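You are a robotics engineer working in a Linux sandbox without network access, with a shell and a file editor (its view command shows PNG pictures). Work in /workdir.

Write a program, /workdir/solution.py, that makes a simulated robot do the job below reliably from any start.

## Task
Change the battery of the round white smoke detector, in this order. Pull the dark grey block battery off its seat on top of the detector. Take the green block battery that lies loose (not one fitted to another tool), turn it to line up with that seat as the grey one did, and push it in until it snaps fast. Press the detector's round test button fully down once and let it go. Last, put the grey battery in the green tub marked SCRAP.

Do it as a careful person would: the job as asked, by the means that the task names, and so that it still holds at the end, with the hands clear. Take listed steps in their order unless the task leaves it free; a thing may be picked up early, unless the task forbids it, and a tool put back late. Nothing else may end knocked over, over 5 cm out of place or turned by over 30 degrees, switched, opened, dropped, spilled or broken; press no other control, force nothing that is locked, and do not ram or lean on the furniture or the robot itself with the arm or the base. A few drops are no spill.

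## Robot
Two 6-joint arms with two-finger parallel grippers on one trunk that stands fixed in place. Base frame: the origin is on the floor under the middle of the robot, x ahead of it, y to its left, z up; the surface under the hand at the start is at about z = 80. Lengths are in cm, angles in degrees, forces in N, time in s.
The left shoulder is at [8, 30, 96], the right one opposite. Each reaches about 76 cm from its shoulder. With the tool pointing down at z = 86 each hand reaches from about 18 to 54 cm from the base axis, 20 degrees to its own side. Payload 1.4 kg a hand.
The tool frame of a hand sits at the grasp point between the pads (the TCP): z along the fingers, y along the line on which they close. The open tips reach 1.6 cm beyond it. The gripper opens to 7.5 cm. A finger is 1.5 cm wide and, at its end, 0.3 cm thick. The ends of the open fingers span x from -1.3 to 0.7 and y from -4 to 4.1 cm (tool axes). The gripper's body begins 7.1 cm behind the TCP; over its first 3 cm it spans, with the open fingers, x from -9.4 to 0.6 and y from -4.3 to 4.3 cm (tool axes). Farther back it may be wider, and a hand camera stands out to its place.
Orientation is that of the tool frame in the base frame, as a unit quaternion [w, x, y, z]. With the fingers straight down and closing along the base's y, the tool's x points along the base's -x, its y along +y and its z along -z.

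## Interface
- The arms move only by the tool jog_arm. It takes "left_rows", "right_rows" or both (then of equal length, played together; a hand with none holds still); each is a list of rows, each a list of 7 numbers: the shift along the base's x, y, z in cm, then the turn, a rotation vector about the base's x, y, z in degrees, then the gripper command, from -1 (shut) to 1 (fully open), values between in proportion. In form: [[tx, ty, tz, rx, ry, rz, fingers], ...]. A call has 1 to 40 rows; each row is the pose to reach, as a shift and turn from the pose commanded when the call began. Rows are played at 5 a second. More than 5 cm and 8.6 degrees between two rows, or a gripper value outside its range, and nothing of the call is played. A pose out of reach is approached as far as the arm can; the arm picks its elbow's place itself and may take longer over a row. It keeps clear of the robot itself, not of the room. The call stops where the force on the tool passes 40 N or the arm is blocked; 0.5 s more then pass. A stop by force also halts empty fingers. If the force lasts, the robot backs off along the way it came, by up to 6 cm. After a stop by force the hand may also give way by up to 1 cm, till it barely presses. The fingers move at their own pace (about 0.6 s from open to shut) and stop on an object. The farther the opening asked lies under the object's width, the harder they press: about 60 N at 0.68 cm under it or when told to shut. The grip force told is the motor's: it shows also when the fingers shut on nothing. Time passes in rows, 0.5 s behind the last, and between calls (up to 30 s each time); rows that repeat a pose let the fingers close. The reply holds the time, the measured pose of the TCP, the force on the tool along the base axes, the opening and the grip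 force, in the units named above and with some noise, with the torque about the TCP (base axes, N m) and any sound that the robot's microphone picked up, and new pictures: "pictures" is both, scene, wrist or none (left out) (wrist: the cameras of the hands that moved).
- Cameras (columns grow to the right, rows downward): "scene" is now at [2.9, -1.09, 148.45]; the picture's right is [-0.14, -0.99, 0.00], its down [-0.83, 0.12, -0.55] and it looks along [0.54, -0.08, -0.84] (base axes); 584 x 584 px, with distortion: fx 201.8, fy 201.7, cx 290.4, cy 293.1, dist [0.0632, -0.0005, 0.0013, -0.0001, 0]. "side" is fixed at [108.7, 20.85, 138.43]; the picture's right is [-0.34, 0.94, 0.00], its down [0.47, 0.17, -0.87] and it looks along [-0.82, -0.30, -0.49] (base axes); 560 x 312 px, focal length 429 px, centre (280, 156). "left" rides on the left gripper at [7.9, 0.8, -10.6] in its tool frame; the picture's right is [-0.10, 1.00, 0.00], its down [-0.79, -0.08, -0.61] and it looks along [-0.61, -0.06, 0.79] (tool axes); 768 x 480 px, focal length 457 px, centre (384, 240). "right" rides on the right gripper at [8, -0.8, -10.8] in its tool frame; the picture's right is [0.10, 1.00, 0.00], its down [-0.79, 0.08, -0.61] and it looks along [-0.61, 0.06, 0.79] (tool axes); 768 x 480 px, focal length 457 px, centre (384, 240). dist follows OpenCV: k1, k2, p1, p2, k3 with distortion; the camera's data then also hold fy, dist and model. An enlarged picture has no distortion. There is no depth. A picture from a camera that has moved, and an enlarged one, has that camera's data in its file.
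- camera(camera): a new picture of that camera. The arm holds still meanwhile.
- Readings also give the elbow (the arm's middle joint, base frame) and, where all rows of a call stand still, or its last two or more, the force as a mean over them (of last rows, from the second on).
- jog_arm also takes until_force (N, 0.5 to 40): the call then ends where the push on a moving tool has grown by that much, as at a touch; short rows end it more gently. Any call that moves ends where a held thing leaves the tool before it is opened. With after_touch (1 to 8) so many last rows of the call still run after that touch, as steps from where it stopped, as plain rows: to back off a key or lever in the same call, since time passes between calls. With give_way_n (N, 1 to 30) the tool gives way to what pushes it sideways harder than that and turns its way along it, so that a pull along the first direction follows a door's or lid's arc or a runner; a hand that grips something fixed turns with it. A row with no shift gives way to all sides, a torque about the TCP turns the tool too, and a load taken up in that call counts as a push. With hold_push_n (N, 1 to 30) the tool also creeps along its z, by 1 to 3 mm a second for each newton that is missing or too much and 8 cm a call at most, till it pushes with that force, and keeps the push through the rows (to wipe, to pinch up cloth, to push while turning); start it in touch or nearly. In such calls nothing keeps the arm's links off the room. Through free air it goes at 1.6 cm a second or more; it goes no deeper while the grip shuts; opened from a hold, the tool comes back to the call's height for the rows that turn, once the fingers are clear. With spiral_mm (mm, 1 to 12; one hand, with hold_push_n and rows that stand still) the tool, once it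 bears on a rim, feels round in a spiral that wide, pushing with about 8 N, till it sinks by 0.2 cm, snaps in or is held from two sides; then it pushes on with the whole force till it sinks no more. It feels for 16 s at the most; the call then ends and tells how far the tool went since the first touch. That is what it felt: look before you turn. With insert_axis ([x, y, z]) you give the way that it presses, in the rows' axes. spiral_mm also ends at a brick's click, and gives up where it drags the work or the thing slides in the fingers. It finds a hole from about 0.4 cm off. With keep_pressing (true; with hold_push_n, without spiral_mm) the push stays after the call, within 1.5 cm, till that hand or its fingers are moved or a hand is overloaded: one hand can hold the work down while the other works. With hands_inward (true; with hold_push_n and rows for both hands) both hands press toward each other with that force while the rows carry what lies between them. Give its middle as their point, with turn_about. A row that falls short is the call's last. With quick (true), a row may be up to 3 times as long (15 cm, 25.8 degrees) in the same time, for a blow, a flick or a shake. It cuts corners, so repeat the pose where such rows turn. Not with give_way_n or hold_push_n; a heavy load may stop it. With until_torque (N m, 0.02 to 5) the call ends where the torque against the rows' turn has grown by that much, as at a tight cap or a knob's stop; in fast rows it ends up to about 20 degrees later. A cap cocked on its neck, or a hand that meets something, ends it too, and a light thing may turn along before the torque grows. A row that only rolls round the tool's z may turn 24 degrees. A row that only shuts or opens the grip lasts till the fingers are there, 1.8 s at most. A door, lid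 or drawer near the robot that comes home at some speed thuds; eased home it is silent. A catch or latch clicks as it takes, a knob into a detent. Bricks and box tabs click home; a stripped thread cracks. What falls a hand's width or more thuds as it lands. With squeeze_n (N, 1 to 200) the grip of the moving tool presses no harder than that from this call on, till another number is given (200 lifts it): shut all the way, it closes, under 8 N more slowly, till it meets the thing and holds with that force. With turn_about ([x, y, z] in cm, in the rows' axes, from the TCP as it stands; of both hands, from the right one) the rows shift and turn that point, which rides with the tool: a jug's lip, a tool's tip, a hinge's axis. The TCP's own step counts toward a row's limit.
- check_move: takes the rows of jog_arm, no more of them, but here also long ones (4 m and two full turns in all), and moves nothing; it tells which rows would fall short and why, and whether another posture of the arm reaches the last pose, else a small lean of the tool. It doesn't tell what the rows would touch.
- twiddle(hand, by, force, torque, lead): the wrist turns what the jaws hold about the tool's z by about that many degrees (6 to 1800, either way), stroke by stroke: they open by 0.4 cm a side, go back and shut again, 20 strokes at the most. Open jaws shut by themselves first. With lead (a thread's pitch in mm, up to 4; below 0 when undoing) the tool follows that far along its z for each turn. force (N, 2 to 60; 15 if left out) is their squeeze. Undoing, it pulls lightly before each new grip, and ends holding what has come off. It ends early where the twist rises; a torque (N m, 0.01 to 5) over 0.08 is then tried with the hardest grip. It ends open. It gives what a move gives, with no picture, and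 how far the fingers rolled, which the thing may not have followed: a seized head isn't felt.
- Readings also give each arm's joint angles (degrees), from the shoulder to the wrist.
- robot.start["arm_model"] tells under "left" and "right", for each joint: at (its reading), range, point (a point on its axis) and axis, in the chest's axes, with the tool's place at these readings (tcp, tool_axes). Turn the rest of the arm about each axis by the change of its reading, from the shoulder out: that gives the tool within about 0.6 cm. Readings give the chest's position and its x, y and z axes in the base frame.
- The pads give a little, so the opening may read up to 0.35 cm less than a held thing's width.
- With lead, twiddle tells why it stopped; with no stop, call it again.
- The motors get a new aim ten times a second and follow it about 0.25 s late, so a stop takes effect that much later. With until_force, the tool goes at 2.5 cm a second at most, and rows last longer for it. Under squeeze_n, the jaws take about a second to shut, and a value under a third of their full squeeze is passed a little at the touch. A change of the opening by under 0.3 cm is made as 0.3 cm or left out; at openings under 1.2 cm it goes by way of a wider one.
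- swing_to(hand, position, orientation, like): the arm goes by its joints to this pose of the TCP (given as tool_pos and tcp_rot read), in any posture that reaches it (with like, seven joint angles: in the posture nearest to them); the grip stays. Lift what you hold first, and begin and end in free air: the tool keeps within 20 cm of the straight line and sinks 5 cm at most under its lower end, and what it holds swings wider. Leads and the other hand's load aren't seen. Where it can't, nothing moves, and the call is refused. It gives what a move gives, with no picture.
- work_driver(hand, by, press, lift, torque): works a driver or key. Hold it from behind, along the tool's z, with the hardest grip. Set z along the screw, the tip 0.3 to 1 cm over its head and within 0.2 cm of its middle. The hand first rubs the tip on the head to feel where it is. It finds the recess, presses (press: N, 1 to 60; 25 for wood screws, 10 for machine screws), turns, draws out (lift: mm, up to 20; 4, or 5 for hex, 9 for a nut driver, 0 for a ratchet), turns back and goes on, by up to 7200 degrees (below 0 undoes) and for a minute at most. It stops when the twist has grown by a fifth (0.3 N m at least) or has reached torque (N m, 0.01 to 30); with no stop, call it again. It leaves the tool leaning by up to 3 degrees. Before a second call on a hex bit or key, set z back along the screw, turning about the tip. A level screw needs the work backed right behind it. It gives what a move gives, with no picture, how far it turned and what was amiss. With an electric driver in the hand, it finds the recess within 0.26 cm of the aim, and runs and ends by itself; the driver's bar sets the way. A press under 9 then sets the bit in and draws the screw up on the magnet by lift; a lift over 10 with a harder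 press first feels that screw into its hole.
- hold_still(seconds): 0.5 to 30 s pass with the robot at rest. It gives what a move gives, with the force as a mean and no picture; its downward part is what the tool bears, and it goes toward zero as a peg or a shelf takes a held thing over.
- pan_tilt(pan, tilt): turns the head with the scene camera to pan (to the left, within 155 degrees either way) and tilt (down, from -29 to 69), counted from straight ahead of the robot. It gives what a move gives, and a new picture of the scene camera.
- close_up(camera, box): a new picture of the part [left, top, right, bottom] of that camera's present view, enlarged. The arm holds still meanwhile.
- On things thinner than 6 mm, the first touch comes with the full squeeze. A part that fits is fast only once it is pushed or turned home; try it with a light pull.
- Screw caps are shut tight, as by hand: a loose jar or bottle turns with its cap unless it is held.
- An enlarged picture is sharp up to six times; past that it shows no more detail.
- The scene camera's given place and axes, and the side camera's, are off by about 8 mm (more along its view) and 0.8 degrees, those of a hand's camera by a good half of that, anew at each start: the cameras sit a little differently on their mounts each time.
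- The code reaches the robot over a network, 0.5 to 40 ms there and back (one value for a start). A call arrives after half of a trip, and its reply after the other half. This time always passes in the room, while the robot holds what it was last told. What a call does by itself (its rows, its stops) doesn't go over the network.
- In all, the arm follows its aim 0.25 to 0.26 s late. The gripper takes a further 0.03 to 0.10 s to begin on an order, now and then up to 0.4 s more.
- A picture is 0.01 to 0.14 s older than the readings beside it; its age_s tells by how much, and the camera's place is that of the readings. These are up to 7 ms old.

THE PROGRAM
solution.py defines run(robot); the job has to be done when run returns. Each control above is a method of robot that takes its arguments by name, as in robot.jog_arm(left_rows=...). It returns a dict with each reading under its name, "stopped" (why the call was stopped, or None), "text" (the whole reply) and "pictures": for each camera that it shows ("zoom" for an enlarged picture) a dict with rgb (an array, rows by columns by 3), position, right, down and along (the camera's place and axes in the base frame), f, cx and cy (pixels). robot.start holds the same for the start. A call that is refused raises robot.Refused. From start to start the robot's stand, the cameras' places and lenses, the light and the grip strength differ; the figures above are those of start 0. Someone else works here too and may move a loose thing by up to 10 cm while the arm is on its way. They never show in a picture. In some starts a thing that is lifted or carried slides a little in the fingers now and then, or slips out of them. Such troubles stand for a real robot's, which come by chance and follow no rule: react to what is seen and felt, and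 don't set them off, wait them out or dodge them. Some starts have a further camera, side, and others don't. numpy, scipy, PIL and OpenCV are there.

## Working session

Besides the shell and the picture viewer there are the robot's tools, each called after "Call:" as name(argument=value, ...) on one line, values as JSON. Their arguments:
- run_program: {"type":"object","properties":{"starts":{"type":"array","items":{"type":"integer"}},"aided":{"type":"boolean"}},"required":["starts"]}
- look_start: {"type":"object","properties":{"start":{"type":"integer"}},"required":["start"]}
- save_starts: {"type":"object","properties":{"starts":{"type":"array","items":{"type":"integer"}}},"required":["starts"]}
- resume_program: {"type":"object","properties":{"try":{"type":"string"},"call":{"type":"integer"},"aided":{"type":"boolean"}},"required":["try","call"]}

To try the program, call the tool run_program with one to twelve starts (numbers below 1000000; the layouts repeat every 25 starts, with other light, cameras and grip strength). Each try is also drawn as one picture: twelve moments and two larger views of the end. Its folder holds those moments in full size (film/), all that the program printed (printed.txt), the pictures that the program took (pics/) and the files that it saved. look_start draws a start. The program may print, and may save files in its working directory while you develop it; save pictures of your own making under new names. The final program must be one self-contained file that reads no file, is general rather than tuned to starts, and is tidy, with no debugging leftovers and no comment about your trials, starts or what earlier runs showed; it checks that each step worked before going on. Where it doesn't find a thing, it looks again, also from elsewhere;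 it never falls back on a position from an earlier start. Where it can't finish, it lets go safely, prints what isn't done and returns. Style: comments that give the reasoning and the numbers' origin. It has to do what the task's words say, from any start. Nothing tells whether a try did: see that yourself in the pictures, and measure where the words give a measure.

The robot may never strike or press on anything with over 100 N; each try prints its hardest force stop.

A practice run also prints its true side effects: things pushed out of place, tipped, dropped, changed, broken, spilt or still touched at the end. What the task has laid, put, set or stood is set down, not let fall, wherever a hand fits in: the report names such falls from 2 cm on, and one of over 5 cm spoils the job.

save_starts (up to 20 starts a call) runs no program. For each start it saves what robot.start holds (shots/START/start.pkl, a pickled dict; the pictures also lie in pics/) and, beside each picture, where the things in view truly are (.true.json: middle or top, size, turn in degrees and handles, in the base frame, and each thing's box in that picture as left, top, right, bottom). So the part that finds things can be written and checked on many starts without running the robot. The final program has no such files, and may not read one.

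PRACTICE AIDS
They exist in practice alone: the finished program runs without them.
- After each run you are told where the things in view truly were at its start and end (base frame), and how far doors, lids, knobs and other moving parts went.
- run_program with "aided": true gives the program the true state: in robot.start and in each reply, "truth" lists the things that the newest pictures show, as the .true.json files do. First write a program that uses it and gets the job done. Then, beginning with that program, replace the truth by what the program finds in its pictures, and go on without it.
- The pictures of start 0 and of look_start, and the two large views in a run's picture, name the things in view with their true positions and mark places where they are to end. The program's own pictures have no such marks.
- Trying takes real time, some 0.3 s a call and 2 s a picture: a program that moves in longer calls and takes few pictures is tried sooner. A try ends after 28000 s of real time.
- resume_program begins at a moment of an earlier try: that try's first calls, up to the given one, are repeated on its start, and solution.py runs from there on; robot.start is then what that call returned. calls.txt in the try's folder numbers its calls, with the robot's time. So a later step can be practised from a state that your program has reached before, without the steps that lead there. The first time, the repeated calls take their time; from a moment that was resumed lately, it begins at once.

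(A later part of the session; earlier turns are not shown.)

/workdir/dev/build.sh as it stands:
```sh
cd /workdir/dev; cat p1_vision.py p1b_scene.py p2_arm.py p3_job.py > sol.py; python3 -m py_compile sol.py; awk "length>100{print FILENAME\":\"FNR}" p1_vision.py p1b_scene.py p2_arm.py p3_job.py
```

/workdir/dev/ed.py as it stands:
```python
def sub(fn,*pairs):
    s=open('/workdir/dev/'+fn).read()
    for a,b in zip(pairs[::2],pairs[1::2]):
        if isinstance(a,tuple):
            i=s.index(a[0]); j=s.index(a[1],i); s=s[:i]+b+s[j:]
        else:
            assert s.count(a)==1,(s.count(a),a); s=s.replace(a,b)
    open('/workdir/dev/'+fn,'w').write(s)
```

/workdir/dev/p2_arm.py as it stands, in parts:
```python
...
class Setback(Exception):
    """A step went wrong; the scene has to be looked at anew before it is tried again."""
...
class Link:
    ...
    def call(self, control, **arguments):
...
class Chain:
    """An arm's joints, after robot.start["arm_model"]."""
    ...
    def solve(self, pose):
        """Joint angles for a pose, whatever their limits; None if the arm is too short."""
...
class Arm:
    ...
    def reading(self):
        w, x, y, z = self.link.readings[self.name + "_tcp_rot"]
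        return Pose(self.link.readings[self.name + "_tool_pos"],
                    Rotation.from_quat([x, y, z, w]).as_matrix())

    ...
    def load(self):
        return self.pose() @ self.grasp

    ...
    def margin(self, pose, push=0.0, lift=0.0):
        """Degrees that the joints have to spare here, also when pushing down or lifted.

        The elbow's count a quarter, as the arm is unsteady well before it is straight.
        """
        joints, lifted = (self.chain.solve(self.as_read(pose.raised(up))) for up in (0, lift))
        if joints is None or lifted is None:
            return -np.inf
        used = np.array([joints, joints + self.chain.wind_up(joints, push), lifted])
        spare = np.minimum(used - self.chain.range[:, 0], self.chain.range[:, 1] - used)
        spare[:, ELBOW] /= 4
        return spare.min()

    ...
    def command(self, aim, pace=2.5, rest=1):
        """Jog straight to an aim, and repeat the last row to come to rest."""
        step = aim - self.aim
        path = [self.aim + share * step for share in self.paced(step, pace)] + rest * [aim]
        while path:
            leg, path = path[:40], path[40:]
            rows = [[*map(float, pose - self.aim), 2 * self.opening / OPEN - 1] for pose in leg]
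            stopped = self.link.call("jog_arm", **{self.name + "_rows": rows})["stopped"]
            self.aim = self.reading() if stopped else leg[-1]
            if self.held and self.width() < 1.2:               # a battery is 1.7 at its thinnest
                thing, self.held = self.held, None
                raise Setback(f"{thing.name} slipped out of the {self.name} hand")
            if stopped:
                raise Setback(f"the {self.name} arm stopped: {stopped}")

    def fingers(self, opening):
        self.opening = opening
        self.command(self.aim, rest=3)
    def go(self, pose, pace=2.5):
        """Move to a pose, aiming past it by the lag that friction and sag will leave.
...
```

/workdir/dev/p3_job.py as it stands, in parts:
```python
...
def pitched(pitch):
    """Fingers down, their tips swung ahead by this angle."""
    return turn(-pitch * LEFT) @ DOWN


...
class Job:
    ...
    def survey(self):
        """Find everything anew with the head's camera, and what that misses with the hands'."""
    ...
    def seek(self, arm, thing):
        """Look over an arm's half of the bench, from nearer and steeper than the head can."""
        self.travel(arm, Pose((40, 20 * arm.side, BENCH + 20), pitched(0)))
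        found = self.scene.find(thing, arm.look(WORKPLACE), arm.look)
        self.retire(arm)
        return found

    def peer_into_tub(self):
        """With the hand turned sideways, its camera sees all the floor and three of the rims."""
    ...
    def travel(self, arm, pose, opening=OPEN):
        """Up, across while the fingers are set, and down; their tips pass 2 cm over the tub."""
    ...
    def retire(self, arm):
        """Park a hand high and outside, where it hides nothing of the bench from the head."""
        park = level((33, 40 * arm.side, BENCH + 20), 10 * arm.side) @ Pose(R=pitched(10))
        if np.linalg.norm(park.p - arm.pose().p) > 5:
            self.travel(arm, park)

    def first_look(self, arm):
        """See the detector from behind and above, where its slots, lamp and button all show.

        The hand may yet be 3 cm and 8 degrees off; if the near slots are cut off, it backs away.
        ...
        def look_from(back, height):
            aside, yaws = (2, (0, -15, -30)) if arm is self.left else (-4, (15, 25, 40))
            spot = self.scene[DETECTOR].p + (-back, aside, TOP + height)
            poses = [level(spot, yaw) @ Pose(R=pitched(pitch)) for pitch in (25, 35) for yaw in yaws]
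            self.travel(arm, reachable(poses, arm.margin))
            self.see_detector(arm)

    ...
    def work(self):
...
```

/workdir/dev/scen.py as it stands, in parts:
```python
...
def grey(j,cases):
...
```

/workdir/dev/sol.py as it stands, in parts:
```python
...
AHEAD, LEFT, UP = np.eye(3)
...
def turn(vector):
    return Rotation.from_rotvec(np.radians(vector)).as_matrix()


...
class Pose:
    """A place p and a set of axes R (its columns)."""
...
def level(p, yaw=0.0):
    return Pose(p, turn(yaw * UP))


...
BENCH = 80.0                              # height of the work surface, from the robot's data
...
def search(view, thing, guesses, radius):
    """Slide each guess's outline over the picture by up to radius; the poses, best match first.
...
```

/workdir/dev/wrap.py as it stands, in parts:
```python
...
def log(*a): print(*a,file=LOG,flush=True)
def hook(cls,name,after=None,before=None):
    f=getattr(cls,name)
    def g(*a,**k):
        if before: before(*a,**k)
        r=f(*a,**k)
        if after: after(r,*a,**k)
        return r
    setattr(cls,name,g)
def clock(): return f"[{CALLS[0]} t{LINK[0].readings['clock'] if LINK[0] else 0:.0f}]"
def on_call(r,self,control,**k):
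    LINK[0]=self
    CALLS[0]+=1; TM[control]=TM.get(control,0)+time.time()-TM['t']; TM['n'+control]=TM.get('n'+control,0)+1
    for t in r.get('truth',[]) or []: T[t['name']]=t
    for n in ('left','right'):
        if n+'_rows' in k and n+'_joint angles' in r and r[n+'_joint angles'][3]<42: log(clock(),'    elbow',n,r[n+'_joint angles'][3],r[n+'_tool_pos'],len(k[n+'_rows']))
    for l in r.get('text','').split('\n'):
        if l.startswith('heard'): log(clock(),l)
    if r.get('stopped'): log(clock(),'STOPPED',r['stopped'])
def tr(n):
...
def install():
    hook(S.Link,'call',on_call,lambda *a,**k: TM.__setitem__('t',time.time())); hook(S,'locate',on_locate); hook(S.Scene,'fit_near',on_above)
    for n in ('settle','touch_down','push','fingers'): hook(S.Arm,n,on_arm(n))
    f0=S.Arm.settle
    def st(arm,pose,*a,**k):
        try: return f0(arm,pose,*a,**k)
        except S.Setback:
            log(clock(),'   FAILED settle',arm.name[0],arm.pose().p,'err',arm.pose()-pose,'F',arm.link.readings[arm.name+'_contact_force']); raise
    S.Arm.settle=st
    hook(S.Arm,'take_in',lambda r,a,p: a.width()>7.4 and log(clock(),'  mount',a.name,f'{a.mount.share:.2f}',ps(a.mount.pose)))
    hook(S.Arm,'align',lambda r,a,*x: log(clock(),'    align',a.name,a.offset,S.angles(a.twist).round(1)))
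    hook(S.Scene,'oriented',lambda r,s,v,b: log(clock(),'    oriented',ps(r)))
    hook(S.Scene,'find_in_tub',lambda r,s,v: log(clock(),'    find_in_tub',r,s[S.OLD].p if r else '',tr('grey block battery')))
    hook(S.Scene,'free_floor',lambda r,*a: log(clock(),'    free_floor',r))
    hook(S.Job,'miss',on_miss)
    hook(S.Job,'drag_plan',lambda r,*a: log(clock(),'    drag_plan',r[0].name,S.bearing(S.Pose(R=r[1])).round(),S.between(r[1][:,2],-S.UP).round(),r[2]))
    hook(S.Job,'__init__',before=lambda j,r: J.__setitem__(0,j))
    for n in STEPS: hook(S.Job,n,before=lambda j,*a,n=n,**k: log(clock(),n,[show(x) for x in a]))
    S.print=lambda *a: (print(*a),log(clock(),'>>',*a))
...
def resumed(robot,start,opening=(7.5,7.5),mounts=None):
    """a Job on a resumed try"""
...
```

```bash
cd /workdir; ls runs/048_start38 | grep -v '^o' | head; sed -n 100,108p runs/048_start38/log.txt | cut -c1-200; sed -n 146,168p runs/048_start38/log.txt | cut -c1-200; grep -n '' runs/048_start38/calls.txt | sed -n 180,196p | cut -c1-300
```

```text
calls.txt
film
film.png
log.txt
pics
printed.txt
solution.py
[94 t229]     drag_plan right -0.0 25.0 [-4.33  2.5   0.  ]
[96 t233]   mount right 1.00 [0.05 0.32 0.28] [-1.   0.4 -0.5]
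[96 t233]   locate smoke detector 0.90/0.86 [49.88  1.71 79.35] [-1.7 -0.1  0.6] d [-0.1  0.2 -0.7 -1.7 -0.1  0.2] | true [49.9, 0.0, 81.5] y0.0 t0 o055
[96 t233]     align right [-0.16  1.7   0.3 ] [-0.2 -1.6 -1.7]
[100 t238]   locate grey battery 0.98/1.00 [ 50.38 -14.34  80.81] [ 0.7  0.2 -2.1] d [-0.7 -1.5 -0.   0.7  0.3 -4.4] | true [50.4, -15.9, 80.8] y-2.0 t0 o056
[106 t244]    FAILED settle r [ 49.5  -14.85  83.53] err [-0.69 -0.51 -0.78 -0.2   0.3  -0.18] F [-5.1, -1.8, -0.7]
[106 t244] >> setback: the right hand does not get to its place
[106 t244] let_go []
[106 t244] survey []
[134 t277]     drag_plan right -40.0 25.0 [-2.5   4.33  0.  ]
[136 t281]   mount right 1.00 [0.05 0.32 0.28] [-1.   0.4 -0.5]
[136 t281]   locate smoke detector 0.89/0.87 [49.95  1.5  79.34] [-1.5  0.1  0.3] d [-0.  -0.  -0.7 -1.5  0.1 -0.1] | true [49.9, 0.0, 81.5] y0.0 t0 o084
[136 t281]     align right [-0.15  1.68  0.32] [-0.1 -1.7 -1.6]
[140 t286]   locate grey battery 0.94/0.63 [ 50.18 -14.46  80.83] [ 0.3  0.5 -2.4] d [ 0.1 -0.2 -0.   0.3  0.5  0. ] | true [50.4, -15.9, 80.8] y-2.0 t0 o085
[146 t292]    settle r [0.15] [ 49.63 -14.67  83.85] err [-0.41 -0.32 -0.48 -0.12 -0.12 -0.17] F [-0.3, -1.6, 1.4] w 0.0
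[149 t295]    touch_down r [] [ 49.71 -14.62  83.41] err [-0.33 -0.27  0.08  0.   -0.41 -0.11] F [-1.2, -0.8, 4.6] w 0.0
[150 t296]    push r [5.0] [ 49.65 -14.82  83.35] err [-0.06 -0.2  -0.06  0.49 -1.79 -0.01] F [4.5, 3.3, 5.5] w 0.0
[151 t300]    push r [5.0, 0.5] [ 46.77 -10.83  83.35] err [ 0.56 -2.27 -0.06 -2.82 -2.51 -1.42] F [0.9, -3.5, 4.6] w 0.0
[152 t301]    push r [0] [ 46.9  -11.22  83.41] err [ 0.13 -0.39  0.06  0.36 -2.18 -0.55] F [4.0, 2.7, 1.1] w 0.0
[152 t301] survey []
[156 t306]   above smoke detector 0.90/1.00 [49.96  1.54 80.  ] [0.  0.  0.4] | true [49.9, 0.0, 81.5] y0.0 t0 o086
[157 t306]   above scrap tub 1.00/1.00 [ 51.93 -26.83  83.5 ] [ 0.   0.  -0.3] | true [52.0, -28.6, 83.5] y-90.0 t0 o087
[158 t306]   above grey battery 0.95/1.00 [ 48.77 -11.95  80.85] [ 0.   0.  -2.1] | true [48.8, -13.6, 80.8] y-2.0 t0 o088
[159 t306]   above green battery 1.00/1.00 [49.95  3.52 83.85] [ 0.  -0.  -0.4] | true [49.9, 2.0, 83.9] y0.0 t0 o089
[159 t306]     oriented [49.95  3.52 83.85] [ 0.  -0.  -0.4]
[159 t306] pick ['right', 'the grey battery', (1, 1, 22)]
[161 t311]   mount right 1.00 [0.05 0.32 0.28] [-1.   0.4 -0.5]
[161 t311]   locate smoke detector 0.91/0.85 [49.98  1.52 79.99] [-0.1  0.   0.3] d [ 0.  -0.  -0.  -0.1  0.  -0.2] | true [49.9, 0.0, 81.5] y0.0 t0 o090
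[161 t311]     align right [-0.17  1.66  0.31] [ 0.  -1.7 -1.5]
[165 t316]   locate grey battery 1.00/1.00 [ 48.65 -11.97  80.85] [ 0.7 -0.2 -2.2] d [-0.1 -0.   0.   0.6 -0.2 -0.1] | true [48.8, -13.6, 80.8] y-2.0 t0 o091
[171 t322]    FAILED settle r [ 47.72 -12.42  83.69] err [-0.56 -0.46 -0.59  0.12 -0.32 -0.35] F [2.1, 0.9, 0.0]
[171 t322] >> setback: the right hand does not get to its place
180:180 228.9 s jog_arm
181:181 228.9 s close_up
182:182 232.9 s jog_arm
183:183 232.9 s camera
184:184 234.7 s jog_arm
185:185 236.4 s jog_arm
186:186 237.6 s jog_arm
187:187 237.6 s camera
188:188 239.2 s jog_arm
189:189 240.2 s jog_arm
190:190 241.1 s jog_arm
191:191 242.1 s jog_arm
192:192 243.0 s jog_arm
193:193 243.9 s jog_arm
194:194 245.4 s jog_arm
195:195 248.4 s jog_arm
196:196 248.4 s close_up
```

```bash
cd /workdir; sed -n 315,366p dev/p3_job.py
```

```text
        arm.command(arm.reading().raised(-0.2))        # or the hand would drop as it lets go
        arm.fingers(min(arm.width() + PLAY, OPEN))
        arm.via(resting.raised(3), 1.0)

    def set_down(self, arm, battery):
        arm.touch_down(arm.holding(battery), doubt=1.5)
        self.release(arm)

    def turnings(self, thing, battery, tool):
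        """How a grasp may turn a battery before letting go of it, each with a cost in degrees.

        The green one should end as the seat lies. If it is not top up, the hand can also swing
        it by 70 degrees about the pads, from where it tips onto its next face.
        """
        flat = squared(battery, UP)
        pivot = flat.R @ battery.R.T @ tool.R[:, 1]
        for roll in (0, 70, -70) if thing is NEW and flat.R[2, 2] < 0.5 else (0,):
            for yaw in range(-150, 151, 15):
                turned = Pose(R=turn(yaw * UP) @ turn(roll * pivot) @ flat.R)
                cost = 0.1 * (abs(roll) + abs(yaw))
                if thing is NEW:
                    ahead, _, top = squared(turned, UP).R.T
                    cost += between(top, UP) + 1.2 * between(ahead, self.scene.seat().R[:, 0])
                if abs(bearing(tool) + yaw) < 120:             # the wrist turns no farther
                    yield cost, turned

    def free_place(self, arm, thing, grasp, turned):
        """Where this arm can lay a battery so turned, for the arm that needs it next; or None."""
        detector = self.scene[DETECTOR].p
        # The grey one waits between detector and tub, the green one where the left arm is freest.
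        taker, liked = (self.right, (-5, -10, 0)) if thing is OLD else (self.left, (-8, 14, 0))
        points = [np.array([self.front + x, detector[1] + y, BENCH])
                  for x in range(0, 10, 3) for y in range(-16, 21, 3)]
        for point in sorted(points, key=lambda point: apart(point, detector + liked)):
            place = turned.shifted(point + extent(turned, UP) * UP)
            rest = squared(place, UP)
            if (self.scene.gap(point, thing) > 4.4
                    and self.room(arm, thing, place, place @ grasp.inverse()) > 4
                    and self.way_to_take(taker, thing, rest, ways_round(rest)[:4])):
                return place
        return None

    def move_aside(self, thing):
        """Lay a battery on free bench; it is picked up first unless a hand holds it already."""
        holder = next((arm for arm in self.arms if arm.held), None)
        if holder:
            battery, grips = holder.load(), [(holder, None, holder.pose())]
        else:
            battery = self.scene[thing]
            grips = [(arm, way, grasp_on(battery, way))
                     for arm in self.arms for way in ways_round(battery)]
            grips = [grip for grip in grips if self.room(grip[0], thing, battery, grip[2]) > 2]
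```

```bash
cd /workdir; cat > solution.py <<'E'
import sys; sys.path.insert(0,'/workdir/dev')
import wrap, scen, numpy as np
from wrap import S
def main(robot):
    j=wrap.resumed(robot,38,(0,7.5)); j.snapped=j.pressed=True; j.scene[S.OLD]=S.level((49,-10,80.85))
    j.survey()
    def after(r,link,control,**k):
        if control=='jog_arm' and 'right_rows' in k:
            t=r['text'].split('\n')
            wrap.log('   TEXT',[l for l in t if not l.startswith(('left_','right_','chest','head','clock','truth'))][:3], len(k['right_rows']), r['right_joint angles'])
    wrap.hook(S.Link,'call',after)
    def lag(tag): wrap.log('LAG',tag,j.right.aim-j.right.reading())
    lag('start')
    j.first_look(j.right); lag('first'); j.retire(j.right); lag('park')
    j.peer_into_tub(); lag('peer')
    j.seek(j.right,S.OLD); lag('seek')
    j.first_look(j.right); lag('first'); j.retire(j.right); lag('park')
def run(robot): wrap.run(robot,main)
E
```

```text
(no output)
```

Call:
resume_program(try="043_start38", call=87, aided=true)

```text
start 38: the program ran to its end; ended at 160 s after 22 calls; force stops 0; side effects: none; picture: runs/049_start38/film.png
truly, at the start (base frame, cm): smoke detector middle [50.0, 0.0, 81.5], turned 0.0 degrees; smoke detector test button middle [50.0, -2.2, 83.4], slid to -0.0 (shut 0.0, open 0.4); grey block battery middle [50.0, 2.0, 83.9], turned 0.0 degrees; green offcut tub middle [52.0, -28.0, 83.5], turned -90.0 degrees; pipe offcut middle [49.2, -31.0, 81.1], turned -81.0 degrees; pipe offcut middle [49.2, -24.0, 81.1], turned -90.0 degrees; pipe offcut middle [52.2, -30.9, 81.1], turned -63.0 degrees; pipe offcut middle [52.2, -23.9, 81.1], turned -72.0 degrees; pipe offcut middle [55.2, -23.9, 81.1], turned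 -54.0 degrees; green block battery middle [50.0, 13.0, 80.8], turned 0.0 degrees; fixing batten middle [68.0, 27.0, 82.2], turned -90.0 degrees; skirting sample middle [67.5, -26.0, 85.9], turned -90.0 degrees; oak moulding middle [67.0, -49.0, 84.0], turned -90.0 degrees; stud offcut middle [68.0, 2.0, 83.1], turned -90.0 degrees; claw hammer middle [80.8, 21.3, 81.6], turned -90.0 degrees; dowel joint block middle [81.0, -30.0, 82.0], turned -90.0 degrees
truly, at the end (base frame, cm): smoke detector middle [49.9, 0.0, 81.5], turned 0.0 degrees; smoke detector test button middle [50.0, -2.2, 83.4], slid to -0.0 (shut 0.0, open 0.4); grey block battery middle [41.9, -9.9, 80.8], turned 0.0 degrees; green offcut tub middle [52.0, -28.0, 83.5], turned -90.0 degrees; pipe offcut middle [49.2, -31.0, 81.1], turned -81.0 degrees; pipe offcut middle [52.2, -30.9, 81.1], turned -63.0 degrees; pipe offcut middle [49.2, -24.0, 81.1], turned -90.0 degrees; pipe offcut middle [52.2, -23.9, 81.1], turned -72.0 degrees; pipe offcut middle [55.2, -23.9, 81.1], turned -54.0 degrees; oak moulding middle [67.0, -49.0, 84.0], turned -90.0 degrees; fixing batten middle [68.0, 27.0, 82.2], turned -90.0 degrees; skirting sample middle [67.5, -26.0, 85.9], turned -90.0 degrees; green block battery middle [49.9, 2.0, 83.9], turned 0.0 degrees; sunk screw head middle [68.0, 17.0, 84.4], turned to -0.0 degrees (shut 0.0, open 360.0)
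truly, parts that move: smoke detector test button slides from 0 (shut) to 4 (open) mm: -0 at the start, -0 to -0 on the way, -0 at the end; proud nail slides from 0 (shut) to 16 (open) mm: 0 at the start, 0 to 0 on the way, 0 at the end; sunk screw head turns from 0 (shut) to 360 (open) degrees: -0 at the start, -0 to -0 on the way, -0 at the end; left screw head turns from 0 (shut) to 360 (open) degrees: -0 at the start, -0 to -0 on the way, -0 at the end; middle screw head turns from 0 (shut) to 360 (open) degrees: -0 at the start, -0 to -0 on the way, -0 at the end
```

```bash
cd /workdir; grep -e TEXT -e LAG -e peer -e seek runs/049_start38/log.txt | cut -c1-420
```

```text
LAG start [ 0.    0.   -0.01  0.    0.    0.  ]
   TEXT ["right joints allow a turn about the tool's z of: [90.0, -140.0]"] 16 [39.9, 28.4, 0.0, 88.6, 40.0, 100.5, 22.5]
LAG first [ 0.33  0.05 -0.25  0.26  0.09 -0.31]
   TEXT ["right joints allow a turn about the tool's z of: [140.0, -110.0]"] 15 [-22.0, 6.9, 0.0, 93.5, 71.8, 89.1, -13.4]
LAG park [ 0.27 -0.12  0.16  0.61  0.06  0.26]
[12 t139] peer_into_tub []
   TEXT ["right joints allow a turn about the tool's z of: [30.0, -20.0]"] 16 [-1.4, 51.0, 0.0, 49.2, 82.5, 70.1, 86.3]
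   TEXT ["right joints allow a turn about the tool's z of: [140.0, -100.0]"] 16 [-23.0, 7.5, 0.0, 91.2, 73.5, 87.0, -14.2]
LAG peer [-0.1  -0.1   0.09  0.34 -0.09  0.09]
[15 t147] seek ['right', 'the grey battery']
   TEXT ['right hand out of reach, approached as far as the arm can: row 9 (row 9: joint 4 at its end (1 is at the shoulder); short by 0.7 cm and 1.0 degrees)', "right joints allow a turn about the tool's z of: [110.0, -130.0]"] 10 [10.9, 27.9, 0.0, 65.2, 87.6, 88.8, 9.5]
   TEXT ["right joints allow a turn about the tool's z of: [140.0, -100.0]"] 10 [-24.5, 7.0, 0.0, 91.7, 73.2, 87.3, -15.3]
LAG seek [0.39 0.7  0.23 0.46 0.09 0.63]
   TEXT ["right joints allow a turn about the tool's z of: [100.0, -140.0]"] 15 [36.4, 25.8, 0.0, 92.9, 37.3, 96.8, 18.5]
LAG first [ 0.39  0.6  -0.06 -0.12  0.88 -0.17]
   TEXT ["right joints allow a turn about the tool's z of: [140.0, -100.0]"] 15 [-23.5, 6.4, 0.0, 93.4, 71.5, 88.9, -14.6]
LAG park [0.46 0.47 0.1  0.63 1.01 0.42]
```

```bash
cd /workdir/dev; cat off.py; cat > /tmp/q.py <<'E'
import sys; sys.path.insert(0,'/workdir/dev')
from off import *
import pickle
s0=pickle.load(open('/workdir/shots/0/start.pkl','rb'))
print(s0['arm_model']['right']['range'])
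ch=S.Chain(s0['arm_model']['right'],S.Pose(s0['chest position'],np.transpose(s0['chest axes'])))
for x in (40,37,35,33):
  for z in (20,18):
    print(x,z,ch.solve(S.Pose((x,-20,80+z),S.pitched(0))).round(1))
E
python3 /tmp/q.py; cat p1b_scene.py
```

```text
"""offline Job for planner tests"""
import sys,pickle; sys.path.insert(0,'/workdir/dev')
import numpy as np, sol as S
np.set_printoptions(precision=2,suppress=True,linewidth=200)
LAY=[(50,10),(50,0),(45,5),(50,5)]
def job(lay,start=0):
    class R: pass
    r=R(); r.start=pickle.load(open(f'/workdir/shots/{start}/start.pkl','rb'))
    j=S.Job.__new__(S.Job); j.link=S.Link(r); j.arms=j.left,j.right=S.Arm(j.link,'left'),S.Arm(j.link,'right')
    j.scene=S.Scene(); d=np.array((*LAY[lay],80.)); j.front=d[0]-8
    j.scene[S.DETECTOR]=S.level(d); j.scene[S.SCRAP]=S.level(d+(2,-28,3.5)); j.scene[S.NEW]=j.scene.seat(); j.scene[S.OLD]=S.level(d+(-1,-10,.85))
    j.snapped=j.pressed=True; j.scrapped=False
    return j,d
[[-148.0, 173.0], [-88.0, 118.0], [0.0, 0.0], [2.0, 175.0], [-88.0, 88.0], [2.0, 178.0], [-118.0, 118.0]]
40 20 [14.6 29.4 62.8 87.8 90.  14.6]
40 18 [14.6 28.6 68.7 82.7 90.  14.6]
37 20 [15.8 21.8 73.9 84.3 90.  15.8]
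37 18 [15.8 21.3 79.1 79.5 90.  15.8]
35 20 [16.7 17.2 80.2 82.6 90.  16.7]
35 18 [16.7 16.9 85.2 78.  90.  16.7]
33 20 [17.7 12.8 85.8 81.4 90.  17.7]
33 18 [17.7 12.6 90.6 76.8 90.  17.7]


# --------------------------------------------------------------------------------------- scene

STANCES = Pose(), Pose(R=turn(90 * AHEAD)), Pose(R=turn(90 * LEFT))   # flat, on its side, on end
FLIPS = [Pose(R=turn(180 * axis)) for axis in (0 * UP, UP, AHEAD, LEFT)]   # all of one outline
DRUM = np.concatenate([ring(height * UP, RADIUS, 12)[:, 0] for height in (0, TOP)])
CELL = 0.2                               # of the map of the tub's floor
ROUGH = (1, 1, 1, 2.5, 2.5, 4)           # how far a pose may be off at a hand's first look
NEAR = (0.3, 0.3, 0.3, 1.5, 1.5, 2)      # ... at a further look from nearly the same place
TUMBLED = (1, 1, 1, 15, 15, 15)          # ... and where a battery may lean on something


def tone(view, channel, battery):
    """A channel's value on a battery, away from its edges and the print along its middle."""
    pixels = view.project(battery.points(corners(0.55 * BATTERY)))
    return np.median(view.sample(channel, pixels[None]))


def has_colour(view, thing, battery):
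    """The green battery reads 0.4 to 0.8, the tub 0.3, the grey one about 0, copper under -0.2."""
    greenness = -tone(view, "green", battery)
    return greenness > 0.25 if thing is NEW else -0.12 < greenness < 0.15


def stands_out(view, thing, battery):
    """Whether a battery has its colour, and differs from most of what lies around it."""
    outside = corners(BATTERY + [1.0, 1.0, 0.0])
    pixels = view.project(battery.points(np.r_[outside, outside * [0, 1, 1], outside * [1, 0, 1]]))
    around = view.sample(thing.channel, pixels[None])[0, view.shows(pixels)]
    return (len(around) >= len(pixels) / 2 and has_colour(view, thing, battery)
            and np.percentile(around, 40) - tone(view, thing.channel, battery) > 0.2)


def top_strip(view, battery, half_length, half_width):
    """The strip along a battery's top that bears its print, as if seen from straight above."""
    x, y = np.meshgrid(*(np.arange(-half, half, 0.05) for half in (half_length, half_width)))
    points = np.dstack([x, y, np.full_like(x, BATTERY[2])])
    return view.sample("light", view.project(battery.points(points)))


def nearest_flip(battery, other):
    return max((battery @ flip for flip in FLIPS), key=lambda pose: np.sum(pose.R * other.R))


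def room_in_tub(points):
    """How far points, in the tub's axes, keep inside its walls or else above its rim."""
    return np.maximum(np.min((INSIDE - np.abs(points))[..., :2], -1), points[..., 2] - TUB[2])


class Scene(dict):
    """The newest pose of each thing, and the means to find it in a view from above."""

    lettering = None                      # the grey battery's print, as it read on the seat

    def seat(self):
        return self[DETECTOR] @ SEAT

    def on_seat(self, thing):
        return np.linalg.norm(self[thing].p - self.seat().p) < 0.8

    def in_tub(self, point):
        return np.all(np.abs(self[SCRAP].local(point)[:2]) < TUB[:2])

    def is_resting(self, battery):
        """Whether a battery reaches down to the bench or the detector; wrong fits tend to float."""
        floors = [BENCH, BENCH + TOP] if apart(battery.p, self[DETECTOR].p) < RADIUS else [BENCH]
        return np.abs(battery.p[2] - extent(battery, UP) - floors).min() < 0.9

    def gap(self, points, moving):
        """The least room between these points and the things that stand still."""
        gaps = []
        for top, radius in ((TOP * UP, RADIUS), (BUTTON, BUTTON_RADIUS)):
            top = self[DETECTOR].points(top)
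            gaps.append(np.maximum(apart(points, top) - radius, points[..., 2] - top[2]))
        for thing, half in ((SCRAP, TUB), (OLD, BATTERY), (NEW, BATTERY)):
            if thing is not moving:
                gaps.append(np.max(np.abs(self[thing].local(points)) - half, -1))
        return np.min(gaps)

    def masked(self, view, thing, point):
        """Leave out of a view what may hide a battery at this point; gives what to seek there."""
        if self.in_tub(point):                 # on that dark floor only its colour sets it off
            view.hide(self[SCRAP].points(corners(INSIDE)[1::2]), all_but=True)
            return thing._replace(channel="colour")
        view.hide(self[SCRAP].points(corners(TUB)))            # no edge shows against it either
        outward = (point - self[DETECTOR].p) * [1, 1, 0]
        if np.linalg.norm(outward) > RADIUS and outward @ (view.camera.p - point) < 0:
            view.hide(self[DETECTOR].points(DRUM))
        return thing

    # On the bench

    def grounded(self, view, thing, pose):
        """Slide a pose along the line of sight till it rests on detector, tub floor or bench."""
        rest, height = squared(pose, UP).R, TUB[2] if thing is SCRAP else 0.0
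        if thing in BATTERIES:
            height = extent(Pose(R=rest), UP) + TUB_FLOOR * self.in_tub(pose.p)
            on_top = view.at_height(pose.p, BENCH + TOP + height)
            if apart(on_top, self[DETECTOR].p) < RADIUS - 0.7:
                return Pose(on_top, rest)
        return Pose(view.at_height(pose.p, BENCH + height), rest)

    def guesses(self, view, thing, point):
        """The ways in which a thing may rest where this point is seen."""
        if thing is DETECTOR:                  # its slots repeat every 15 degrees
            poses = [level(point, yaw) for yaw in range(-6, 7, 3)]
        elif thing is SCRAP:
            poses = [level(point, yaw) for yaw in range(-90, 90, 6)]
        else:
            poses = [level(point, yaw) @ stance for yaw in range(-90, 90, 10) for stance in STANCES]
        return [self.grounded(view, thing, pose) for pose in poses]

    def fit_near(self, view, thing, point):
        """The best fit of a thing near a point, in whichever way it may rest."""
        def fit(guesses, radius):
            reduced = view.reduced(point, 1.5 * thing.detail)
            return best(refine(reduced, thing, squared(pose, UP), (1.5, 1.5, 1.5, 1, 1, 5))
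                        for pose in search(view, thing, guesses, radius)[:5])

        guesses = self.guesses(view, thing, point)
        if thing in BATTERIES:
            self.masked(view, thing, point)
        else:              # the camera may be 3 cm off along its view, which shows in large things
            sight = unit(point - view.camera.p)
            guesses = [guess.shifted(1.5 * k * sight) for guess in guesses for k in range(-2, 3)]
        found = fit(guesses, 3)
        if thing is DETECTOR:
            found = fit([found.pose @ level((0, 0, 0), yaw) for yaw in range(0, 360, 15)], 0.3)
        if thing in BATTERIES:                 # at the search's edge a wrong stance may have won
            found = best([found, fit(self.guesses(view, thing, found.pose.p), 1.5)])
            if GOOD < found.share < SURE:
                found = locate(view, thing, found.pose, TUMBLED, 1)
        return found._replace(pose=self.grounded(view, thing, found.pose))

    def candidates(self, thing, wide):
        """Where a thing may be: where it last was, then all over the bench, likeliest first."""
        if thing in self:
            yield self[thing].p
        elif thing is OLD:
            yield self.seat().p
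        if thing in BATTERIES:
            wide.hide(self[SCRAP].points(corners(TUB)))
        places = [np.array([x, y, BENCH]) for x in (38, 49, 60) for y in range(-44, 45, 11)]
        guesses = [guess for place in places for guess in self.guesses(wide, thing, place)]
        for pose in search(wide, thing, guesses, 7):
            pose = self.grounded(wide, thing, pose)
            if thing not in BATTERIES or stands_out(wide, thing, pose):
                yield pose.p

    def find(self, thing, wide, close_up):
        """Seek a thing in a wide view, and check up to six places in close-ups."""
        tried = []
        for point in self.candidates(thing, wide):
            if len(tried) == 6:
                break
            if any(apart(point, other) < 2 for other in tried):
                continue
            tried.append(point)
            view = close_up(point + corners(np.array([11.0, 15.0, 1.0])))
            fit = self.fit_near(view, thing, point)
            if thing not in BATTERIES:
                found = fit.shown * fit.share > GOOD + 0.1
            else:                              # a mere gap between two blocks has two of its edges
                found = fit.shown > 0.5 and fit.share > SURE and stands_out(view, thing, fit.pose)
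            if found:
                self.note(view, thing, fit.pose)
                return True
        return False

    def note(self, view, thing, pose):
        self[thing] = self.oriented(view, pose) if thing is NEW else pose
        if thing is OLD and self.lettering is None and self.on_seat(OLD):
            self.lettering = top_strip(view, nearest_flip(pose, self.seat()), 1.75, 0.4)

    def oriented(self, view, battery):
        """Tell the green battery's top and front by its print, which is like the grey one's.

        The print matches by about 0.95, read backwards by 0.75, and a blank face by 0.1. So a
        face that is out of sight counts 0.3, and the way it lay before has a small lead.
        """
        def match(pose):
            if self.lettering is None or unit(view.camera.p - pose.p) @ pose.R[:, 2] < 0.35:
                return 0.3
            strip = top_strip(view, pose, 2.1, 0.7)
            return cv2.matchTemplate(strip, self.lettering, cv2.TM_CCOEFF_NORMED).max()

        as_before = nearest_flip(battery, self.get(NEW, self.seat()))
        poses = [as_before @ flip for flip in FLIPS]
        return poses[np.argmax(np.array([match(pose) for pose in poses]) + [0.08, 0, 0, 0])]

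    # In the tub

    def floor(self, view, channel, hidden):
        """A map of the tub's floor: its cells in the tub's axes, and how a channel reads there."""
        x, y = np.meshgrid(*(np.arange(-half, half, CELL) for half in INSIDE[:2]), indexing="ij")
        # The scrap is about 1.6 cm thick, so it is traced at half that height.
        cells = np.dstack([x, y, np.full_like(x, TUB_FLOOR + 0.8 - TUB[2])])
        pixels = view.project(self[SCRAP].points(cells))
        self.masked(view, OLD, self[SCRAP].p)
        return cells, np.where(view.shows(pixels), view.sample(channel, pixels), hidden)

    def grey_in_tub(self, view):
        """Where the tub's floor shows a grey patch as wide as a battery is thick; or None."""
        cells, colour = self.floor(view, "colour", COLOURED)
        colour = cv2.blur(colour, (int(2 * BATTERY[2] / CELL),) * 2)
        greyest = colour < min(colour.min() + 0.05, COLOURED / 2)
        return self[SCRAP].points(np.median(cells[greyest], 0)) if greyest.any() else None

    def find_in_tub(self, view):
        """Find how the grey battery lies in the tub, where it may lean on other scrap."""
        point = self.grey_in_tub(view)
        if point is None:
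            return False
        sought = self.masked(view, OLD, point)
        guesses = [level(point, yaw) @ stance for yaw in range(-90, 90, 10) for stance in STANCES]
        starts = search(view, sought, guesses, 2)[:4]
        fit = best(locate(view, sought, pose, TUMBLED, 1) for pose in starts)
        self[OLD] = self.grounded(view, OLD, fit.pose)         # the pads will set it straight
        return True

    def free_floor(self, view, battery, fingers):
        """How to shift a battery from the tub's middle to where the floor has most room.

        Its pose and the fingers' points, which keep 6 mm from the walls, are in the tub's axes.
        """
        cells, green = self.floor(view, "green", 0.0)
        shifts, bare = cells * [1, 1, 0], green < 0
        footprint = np.array([extent(battery, LEFT) + 0.6, extent(battery, AHEAD) + 0.3])
        window = tuple(np.round(2 * footprint / CELL).astype(int) | 1)
        room = cv2.blur(bare.astype(np.float32), window, borderType=cv2.BORDER_CONSTANT)
        body = shifts[:, :, None] + np.r_[fingers, battery.points(corners(BATTERY))]
        room[room_in_tub(body).min(-1) < 0.6] = -1
        return shifts.reshape(-1, 3)[np.argmax(room - 0.005 * np.linalg.norm(shifts, axis=2))]
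```

```bash
cd /workdir/dev; cat > /tmp/e.py <<'E'
from ed import sub
sub('p2_arm.py','''            stopped = self.link.call("jog_arm", **{self.name + "_rows": rows})["stopped"]
            self.aim = self.reading() if stopped else leg[-1]
''','''            reply = self.link.call("jog_arm", **{self.name + "_rows": rows})
            # After a stop the robot aims at where it is; a row out of reach is its call's last.
            stopped, short = reply["stopped"], re.search(r"out of reach\\D*(\\d+)", reply["text"])
            self.aim = self.reading() if stopped else leg[int(short[1]) - 1 if short else -1]
''','''                raise Setback(f"the {self.name} arm stopped: {stopped}")
''','''                raise Setback(f"the {self.name} arm stopped: {stopped}")
            if short and np.linalg.norm(aim.p - self.aim.p) > 2:
                raise Setback(f"the {self.name} arm does not reach that far")
''','''        The elbow's count a quarter, as the arm is unsteady well before it is straight.
''','''        Those of the elbow count only a quarter: the arm is unsteady well before it is straight.
''')
sub('p3_job.py','Pose((40, 20 * arm.side, BENCH + 20), pitched(0))','Pose((36, 20 * arm.side, BENCH + 19), pitched(0))',
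'''            self.travel(arm, park)
''','''            self.travel(arm, park)
            # In free air the hand trails its aim by 0.5 cm at most; more means the aim was lost.
            if np.linalg.norm(arm.aim.p - arm.reading().p) > 0.8:
                arm.aim = arm.reading()
''','''            poses = [level(spot, yaw) @ Pose(R=pitched(pitch)) for pitch in (25, 35) for yaw in yaws]
''','''            poses = [Pose(spot, turn(yaw * UP) @ pitched(lean)) for lean in (25, 35) for yaw in yaws]
''')
sub('p3_job.py','''            poses = [Pose(spot, turn(yaw * UP) @ pitched(lean)) for lean in (25, 35) for yaw in yaws]
''','''            poses = [Pose(spot, turn(yaw * UP) @ pitched(pitch))
                     for pitch in (25, 35) for yaw in yaws]
''')
sub('wrap.py',"        if l.startswith('heard'): log(clock(),l)\n","        if l.startswith('heard') or 'out of reach' in l or 'short by' in l: log(clock(),l)\n",
"    hook(S.Job,'miss',on_miss)\n","    hook(S.Job,'miss',on_miss)\n    hook(S.Job,'travel',lambda r,j,a,p,*x: p.p[2]>99.5 and log(clock(),'    parklag',a.name,np.linalg.norm(a.aim.p-a.reading().p).round(2)))\n")
E
PYTHONPATH=. python3 /tmp/e.py; sh build.sh; cd ..
cat > solution.py <<'E'
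import sys; sys.path.insert(0,'/workdir/dev')
import wrap, scen, numpy as np
from wrap import S
def main(robot):
    j=wrap.resumed(robot,38,(0,7.5)); j.snapped=j.pressed=True; j.scene[S.OLD]=S.level((49,-10,80.85))
    j.survey()
    a=j.right
    for pose in (S.Pose((46,-20,106),S.pitched(-10)),S.Pose((33,-40,100),S.turn(-150*S.UP)@S.pitched(0))):
        try: a.go(pose)
        except S.Setback as e: S.print(e)
        wrap.log('LAG',a.aim-a.reading(),a.reading().p)
        j.travel(a,S.Pose((38,-25,95),S.pitched(20))); j.retire(a)
        wrap.log('LAG',a.aim-a.reading(),a.reading().p)
    scen.grey(j,[(4,-16,0),(-2,-7.3,0),(1,-14.5,30),(4,-14.5,0),(-11,-12,-25)])
    j.work()
def run(robot): wrap.run(robot,main)
E
```

```text
(no output)
```

Call:
resume_program(try="043_start38", call=87, aided=true)

```text
start 38: the program ran to its end; ended at 838 s after 643 calls; force stops 0; side effects: none; picture: runs/050_start38/film.png
truly, at the start (base frame, cm): smoke detector middle [50.0, 0.0, 81.5], turned 0.0 degrees; smoke detector test button middle [50.0, -2.2, 83.4], slid to -0.0 (shut 0.0, open 0.4); grey block battery middle [50.0, 2.0, 83.9], turned 0.0 degrees; green offcut tub middle [52.0, -28.0, 83.5], turned -90.0 degrees; pipe offcut middle [49.2, -31.0, 81.1], turned -81.0 degrees; pipe offcut middle [49.2, -24.0, 81.1], turned -90.0 degrees; pipe offcut middle [52.2, -30.9, 81.1], turned -63.0 degrees; pipe offcut middle [52.2, -23.9, 81.1], turned -72.0 degrees; pipe offcut middle [55.2, -23.9, 81.1], turned -54.0 degrees; green block battery middle [50.0, 13.0, 80.8], turned 0.0 degrees; fixing batten middle [68.0, 27.0, 82.2], turned -90.0 degrees; skirting sample middle [67.5, -26.0, 85.9], turned -90.0 degrees; oak moulding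 middle [67.0, -49.0, 84.0], turned -90.0 degrees; stud offcut middle [68.0, 2.0, 83.1], turned -90.0 degrees; claw hammer middle [80.8, 21.3, 81.6], turned -90.0 degrees; dowel joint block middle [81.0, -30.0, 82.0], turned -90.0 degrees
truly, at the end (base frame, cm): smoke detector middle [49.9, 0.0, 81.5], turned 0.0 degrees; smoke detector test button middle [50.0, -2.2, 83.4], slid to -0.0 (shut 0.0, open 0.4); grey block battery middle [55.7, -28.2, 81.2], turned 0.0 degrees; green offcut tub middle [52.1, -28.3, 83.5], turned -90.0 degrees; pipe offcut middle [49.3, -31.2, 81.2], turned -81.0 degrees; pipe offcut middle [52.3, -31.1, 81.2], turned -63.0 degrees; pipe offcut middle [49.2, -24.2, 81.2], turned -90.0 degrees; pipe offcut middle [52.2, -24.2, 81.2], turned -72.0 degrees; pipe offcut middle [55.2, -23.6, 81.1], turned -50.0 degrees; oak moulding middle [67.0, -49.0, 84.0], turned -90.0 degrees; fixing batten middle [68.0, 27.0, 82.2], turned -90.0 degrees; skirting sample middle [67.5, -26.0, 85.9], turned -90.0 degrees; sunk screw head middle [68.0, 17.0, 84.4], turned to -0.0 degrees (shut 0.0, open 360.0); green block battery middle [49.9, 2.0, 83.9], turned 0.0 degrees
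truly, parts that move: smoke detector test button slides from 0 (shut) to 4 (open) mm: -0 at the start, -0 to -0 on the way, -0 at the end; proud nail slides from 0 (shut) to 16 (open) mm: 0 at the start, 0 to 0 on the way, 0 at the end; sunk screw head turns from 0 (shut) to 360 (open) degrees: -0 at the start, -0 to -0 on the way, -0 at the end; left screw head turns from 0 (shut) to 360 (open) degrees: -0 at the start, -0 to -0 on the way, -0 at the end; middle screw head turns from 0 (shut) to 360 (open) degrees: -0 at the start, -0 to -0 on the way, -0 at the end; middle screw slides from 0 (shut) to 22 (open) mm: -0 at the start, -0 to -0 on the way, -0 at the end
the right arm does not reach that far
--- placing (4, -16, 0)
--- TEST (4, -16, 0) [53.6, -15.8, 80.8] y5.0 t0 tub [52.0, -28.0, 83.5] y-90.0 t0
--- OK [44.9, -10.0, 80.8] y15.0 t0 tub [52.0, -28.0, 83.5] y-90.0 t0 det [49.9, 0.0, 81.5] y0.0 t0
--- placing (-2, -7.3, 0)
setback: the grey battery slipped out of the right hand
--- TEST (-2, -7.3, 0) [48.0, -7.6, 80.8] y0.0 t0 tub [52.0, -28.0, 83.5] y-90.0 t0
--- OK [45.1, -10.3, 80.8] y-1.0 t0 tub [52.0, -28.0, 83.5] y-90.0 t0 det [49.9, 0.0, 81.5] y0.0 t0
--- placing (1, -14.5, 30)
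--- TEST (1, -14.5, 30) [50.7, -14.1, 80.8] y29.0 t0 tub [52.0, -28.0, 83.5] y-90.0 t0
--- OK [45.4, -9.6, 80.8] y29.0 t0 tub [52.1, -28.3, 83.5] y-90.0 t0 det [49.9, 0.0, 81.5] y0.0 t0
--- placing (4, -14.5, 0)
--- TEST (4, -14.5, 0) [53.9, -14.1, 80.8] y0.0 t0 tub [52.1, -28.3, 83.5] y-90.0 t0
--- OK [45.1, -10.0, 80.8] y0.0 t0 tub [52.1, -28.3, 83.5] y-90.0 t0 det [49.9, 0.0, 81.5] y0.0 t0
--- placing (-11, -12, -25)
--- TEST (-11, -12, -25) [39.2, -11.9, 80.8] y-25.0 t0 tub [52.1, -28.3, 83.5] y-90.0 t0
--- OK [44.9, -9.6, 80.8] y-26.0 t0 tub [52.1, -28.3, 83.5] y-90.0 t0 det [49.9, 0.0, 81.5] y0.0 t0
done: pull off the grey battery
done: snap in the green battery
done: press the test button
done: put the grey battery in the tub
```

```bash
cd /workdir; grep -e reach -e LAG -e FAILED -e '>>' runs/050_start38/log.txt | cut -c1-260 | head -40; grep parklag runs/050_start38/log.txt | awk '{print $NF}' | sort -n | tr '\n' ' '
```

```text
[9 t124] >> the right arm does not reach that far
LAG [ 0.    0.   -0.01  0.    0.    0.  ] [ 33.18 -42.01 100.81]
LAG [ 0.22 -0.1  -0.02  0.7   0.18  0.34] [ 32.82 -39.93  99.97]
[12 t140] right hand out of reach, approached as far as the arm can: row 24 (row 24: joint 6 at its end (1 is at the shoulder); short by 0.2 cm and 4.0 degrees)
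LAG [-0.07  0.25  0.03  0.43 -0.28 -4.46] [ 32.93 -39.95 100.03]
LAG [ 0.35  0.1  -0.07  1.5  -0.02 -3.72] [ 32.75 -40.06  99.79]
[14 t148] >> --- placing (4, -16, 0)
[81 t215] >> --- TEST (4, -16, 0) [53.6, -15.8, 80.8] y5.0 t0 tub [52.0, -28.0, 83.5] y-90.0 t0
[182 t324] >> --- OK [44.9, -10.0, 80.8] y15.0 t0 tub [52.0, -28.0, 83.5] y-90.0 t0 det [49.9, 0.0, 81.5] y0.0 t0
[182 t324] >> --- placing (-2, -7.3, 0)
[208 t354] >> setback: the grey battery slipped out of the right hand
[251 t405] >> --- TEST (-2, -7.3, 0) [48.0, -7.6, 80.8] y0.0 t0 tub [52.0, -28.0, 83.5] y-90.0 t0
[288 t446] >> --- OK [45.1, -10.3, 80.8] y-1.0 t0 tub [52.0, -28.0, 83.5] y-90.0 t0 det [49.9, 0.0, 81.5] y0.0 t0
[288 t446] >> --- placing (1, -14.5, 30)
[336 t497] >> --- TEST (1, -14.5, 30) [50.7, -14.1, 80.8] y29.0 t0 tub [52.0, -28.0, 83.5] y-90.0 t0
[371 t535] >> --- OK [45.4, -9.6, 80.8] y29.0 t0 tub [52.1, -28.3, 83.5] y-90.0 t0 det [49.9, 0.0, 81.5] y0.0 t0
[371 t535] >> --- placing (4, -14.5, 0)
[435 t606] >> --- TEST (4, -14.5, 0) [53.9, -14.1, 80.8] y0.0 t0 tub [52.1, -28.3, 83.5] y-90.0 t0
[523 t706] >> --- OK [45.1, -10.0, 80.8] y0.0 t0 tub [52.1, -28.3, 83.5] y-90.0 t0 det [49.9, 0.0, 81.5] y0.0 t0
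[523 t706] >> --- placing (-11, -12, -25)
[559 t739] >> --- TEST (-11, -12, -25) [39.2, -11.9, 80.8] y-25.0 t0 tub [52.1, -28.3, 83.5] y-90.0 t0
[609 t796] >> --- OK [44.9, -9.6, 80.8] y-26.0 t0 tub [52.1, -28.3, 83.5] y-90.0 t0 det [49.9, 0.0, 81.5] y0.0 t0
[615 t796] >> done: pull off the grey battery
[615 t796] >> done: snap in the green battery
[615 t796] >> done: press the test button
[642 t835] >> done: put the grey battery in the tub
0.06 0.07 0.15 0.19 0.19 0.21 0.25 0.25 0.33 0.34 0.35 0.36 0.37 0.4 0.44 0.45 0.46 0.47 0.49 0.49 0.55 0.61 0.67 0.7 0.71 0.75 0.76 
```

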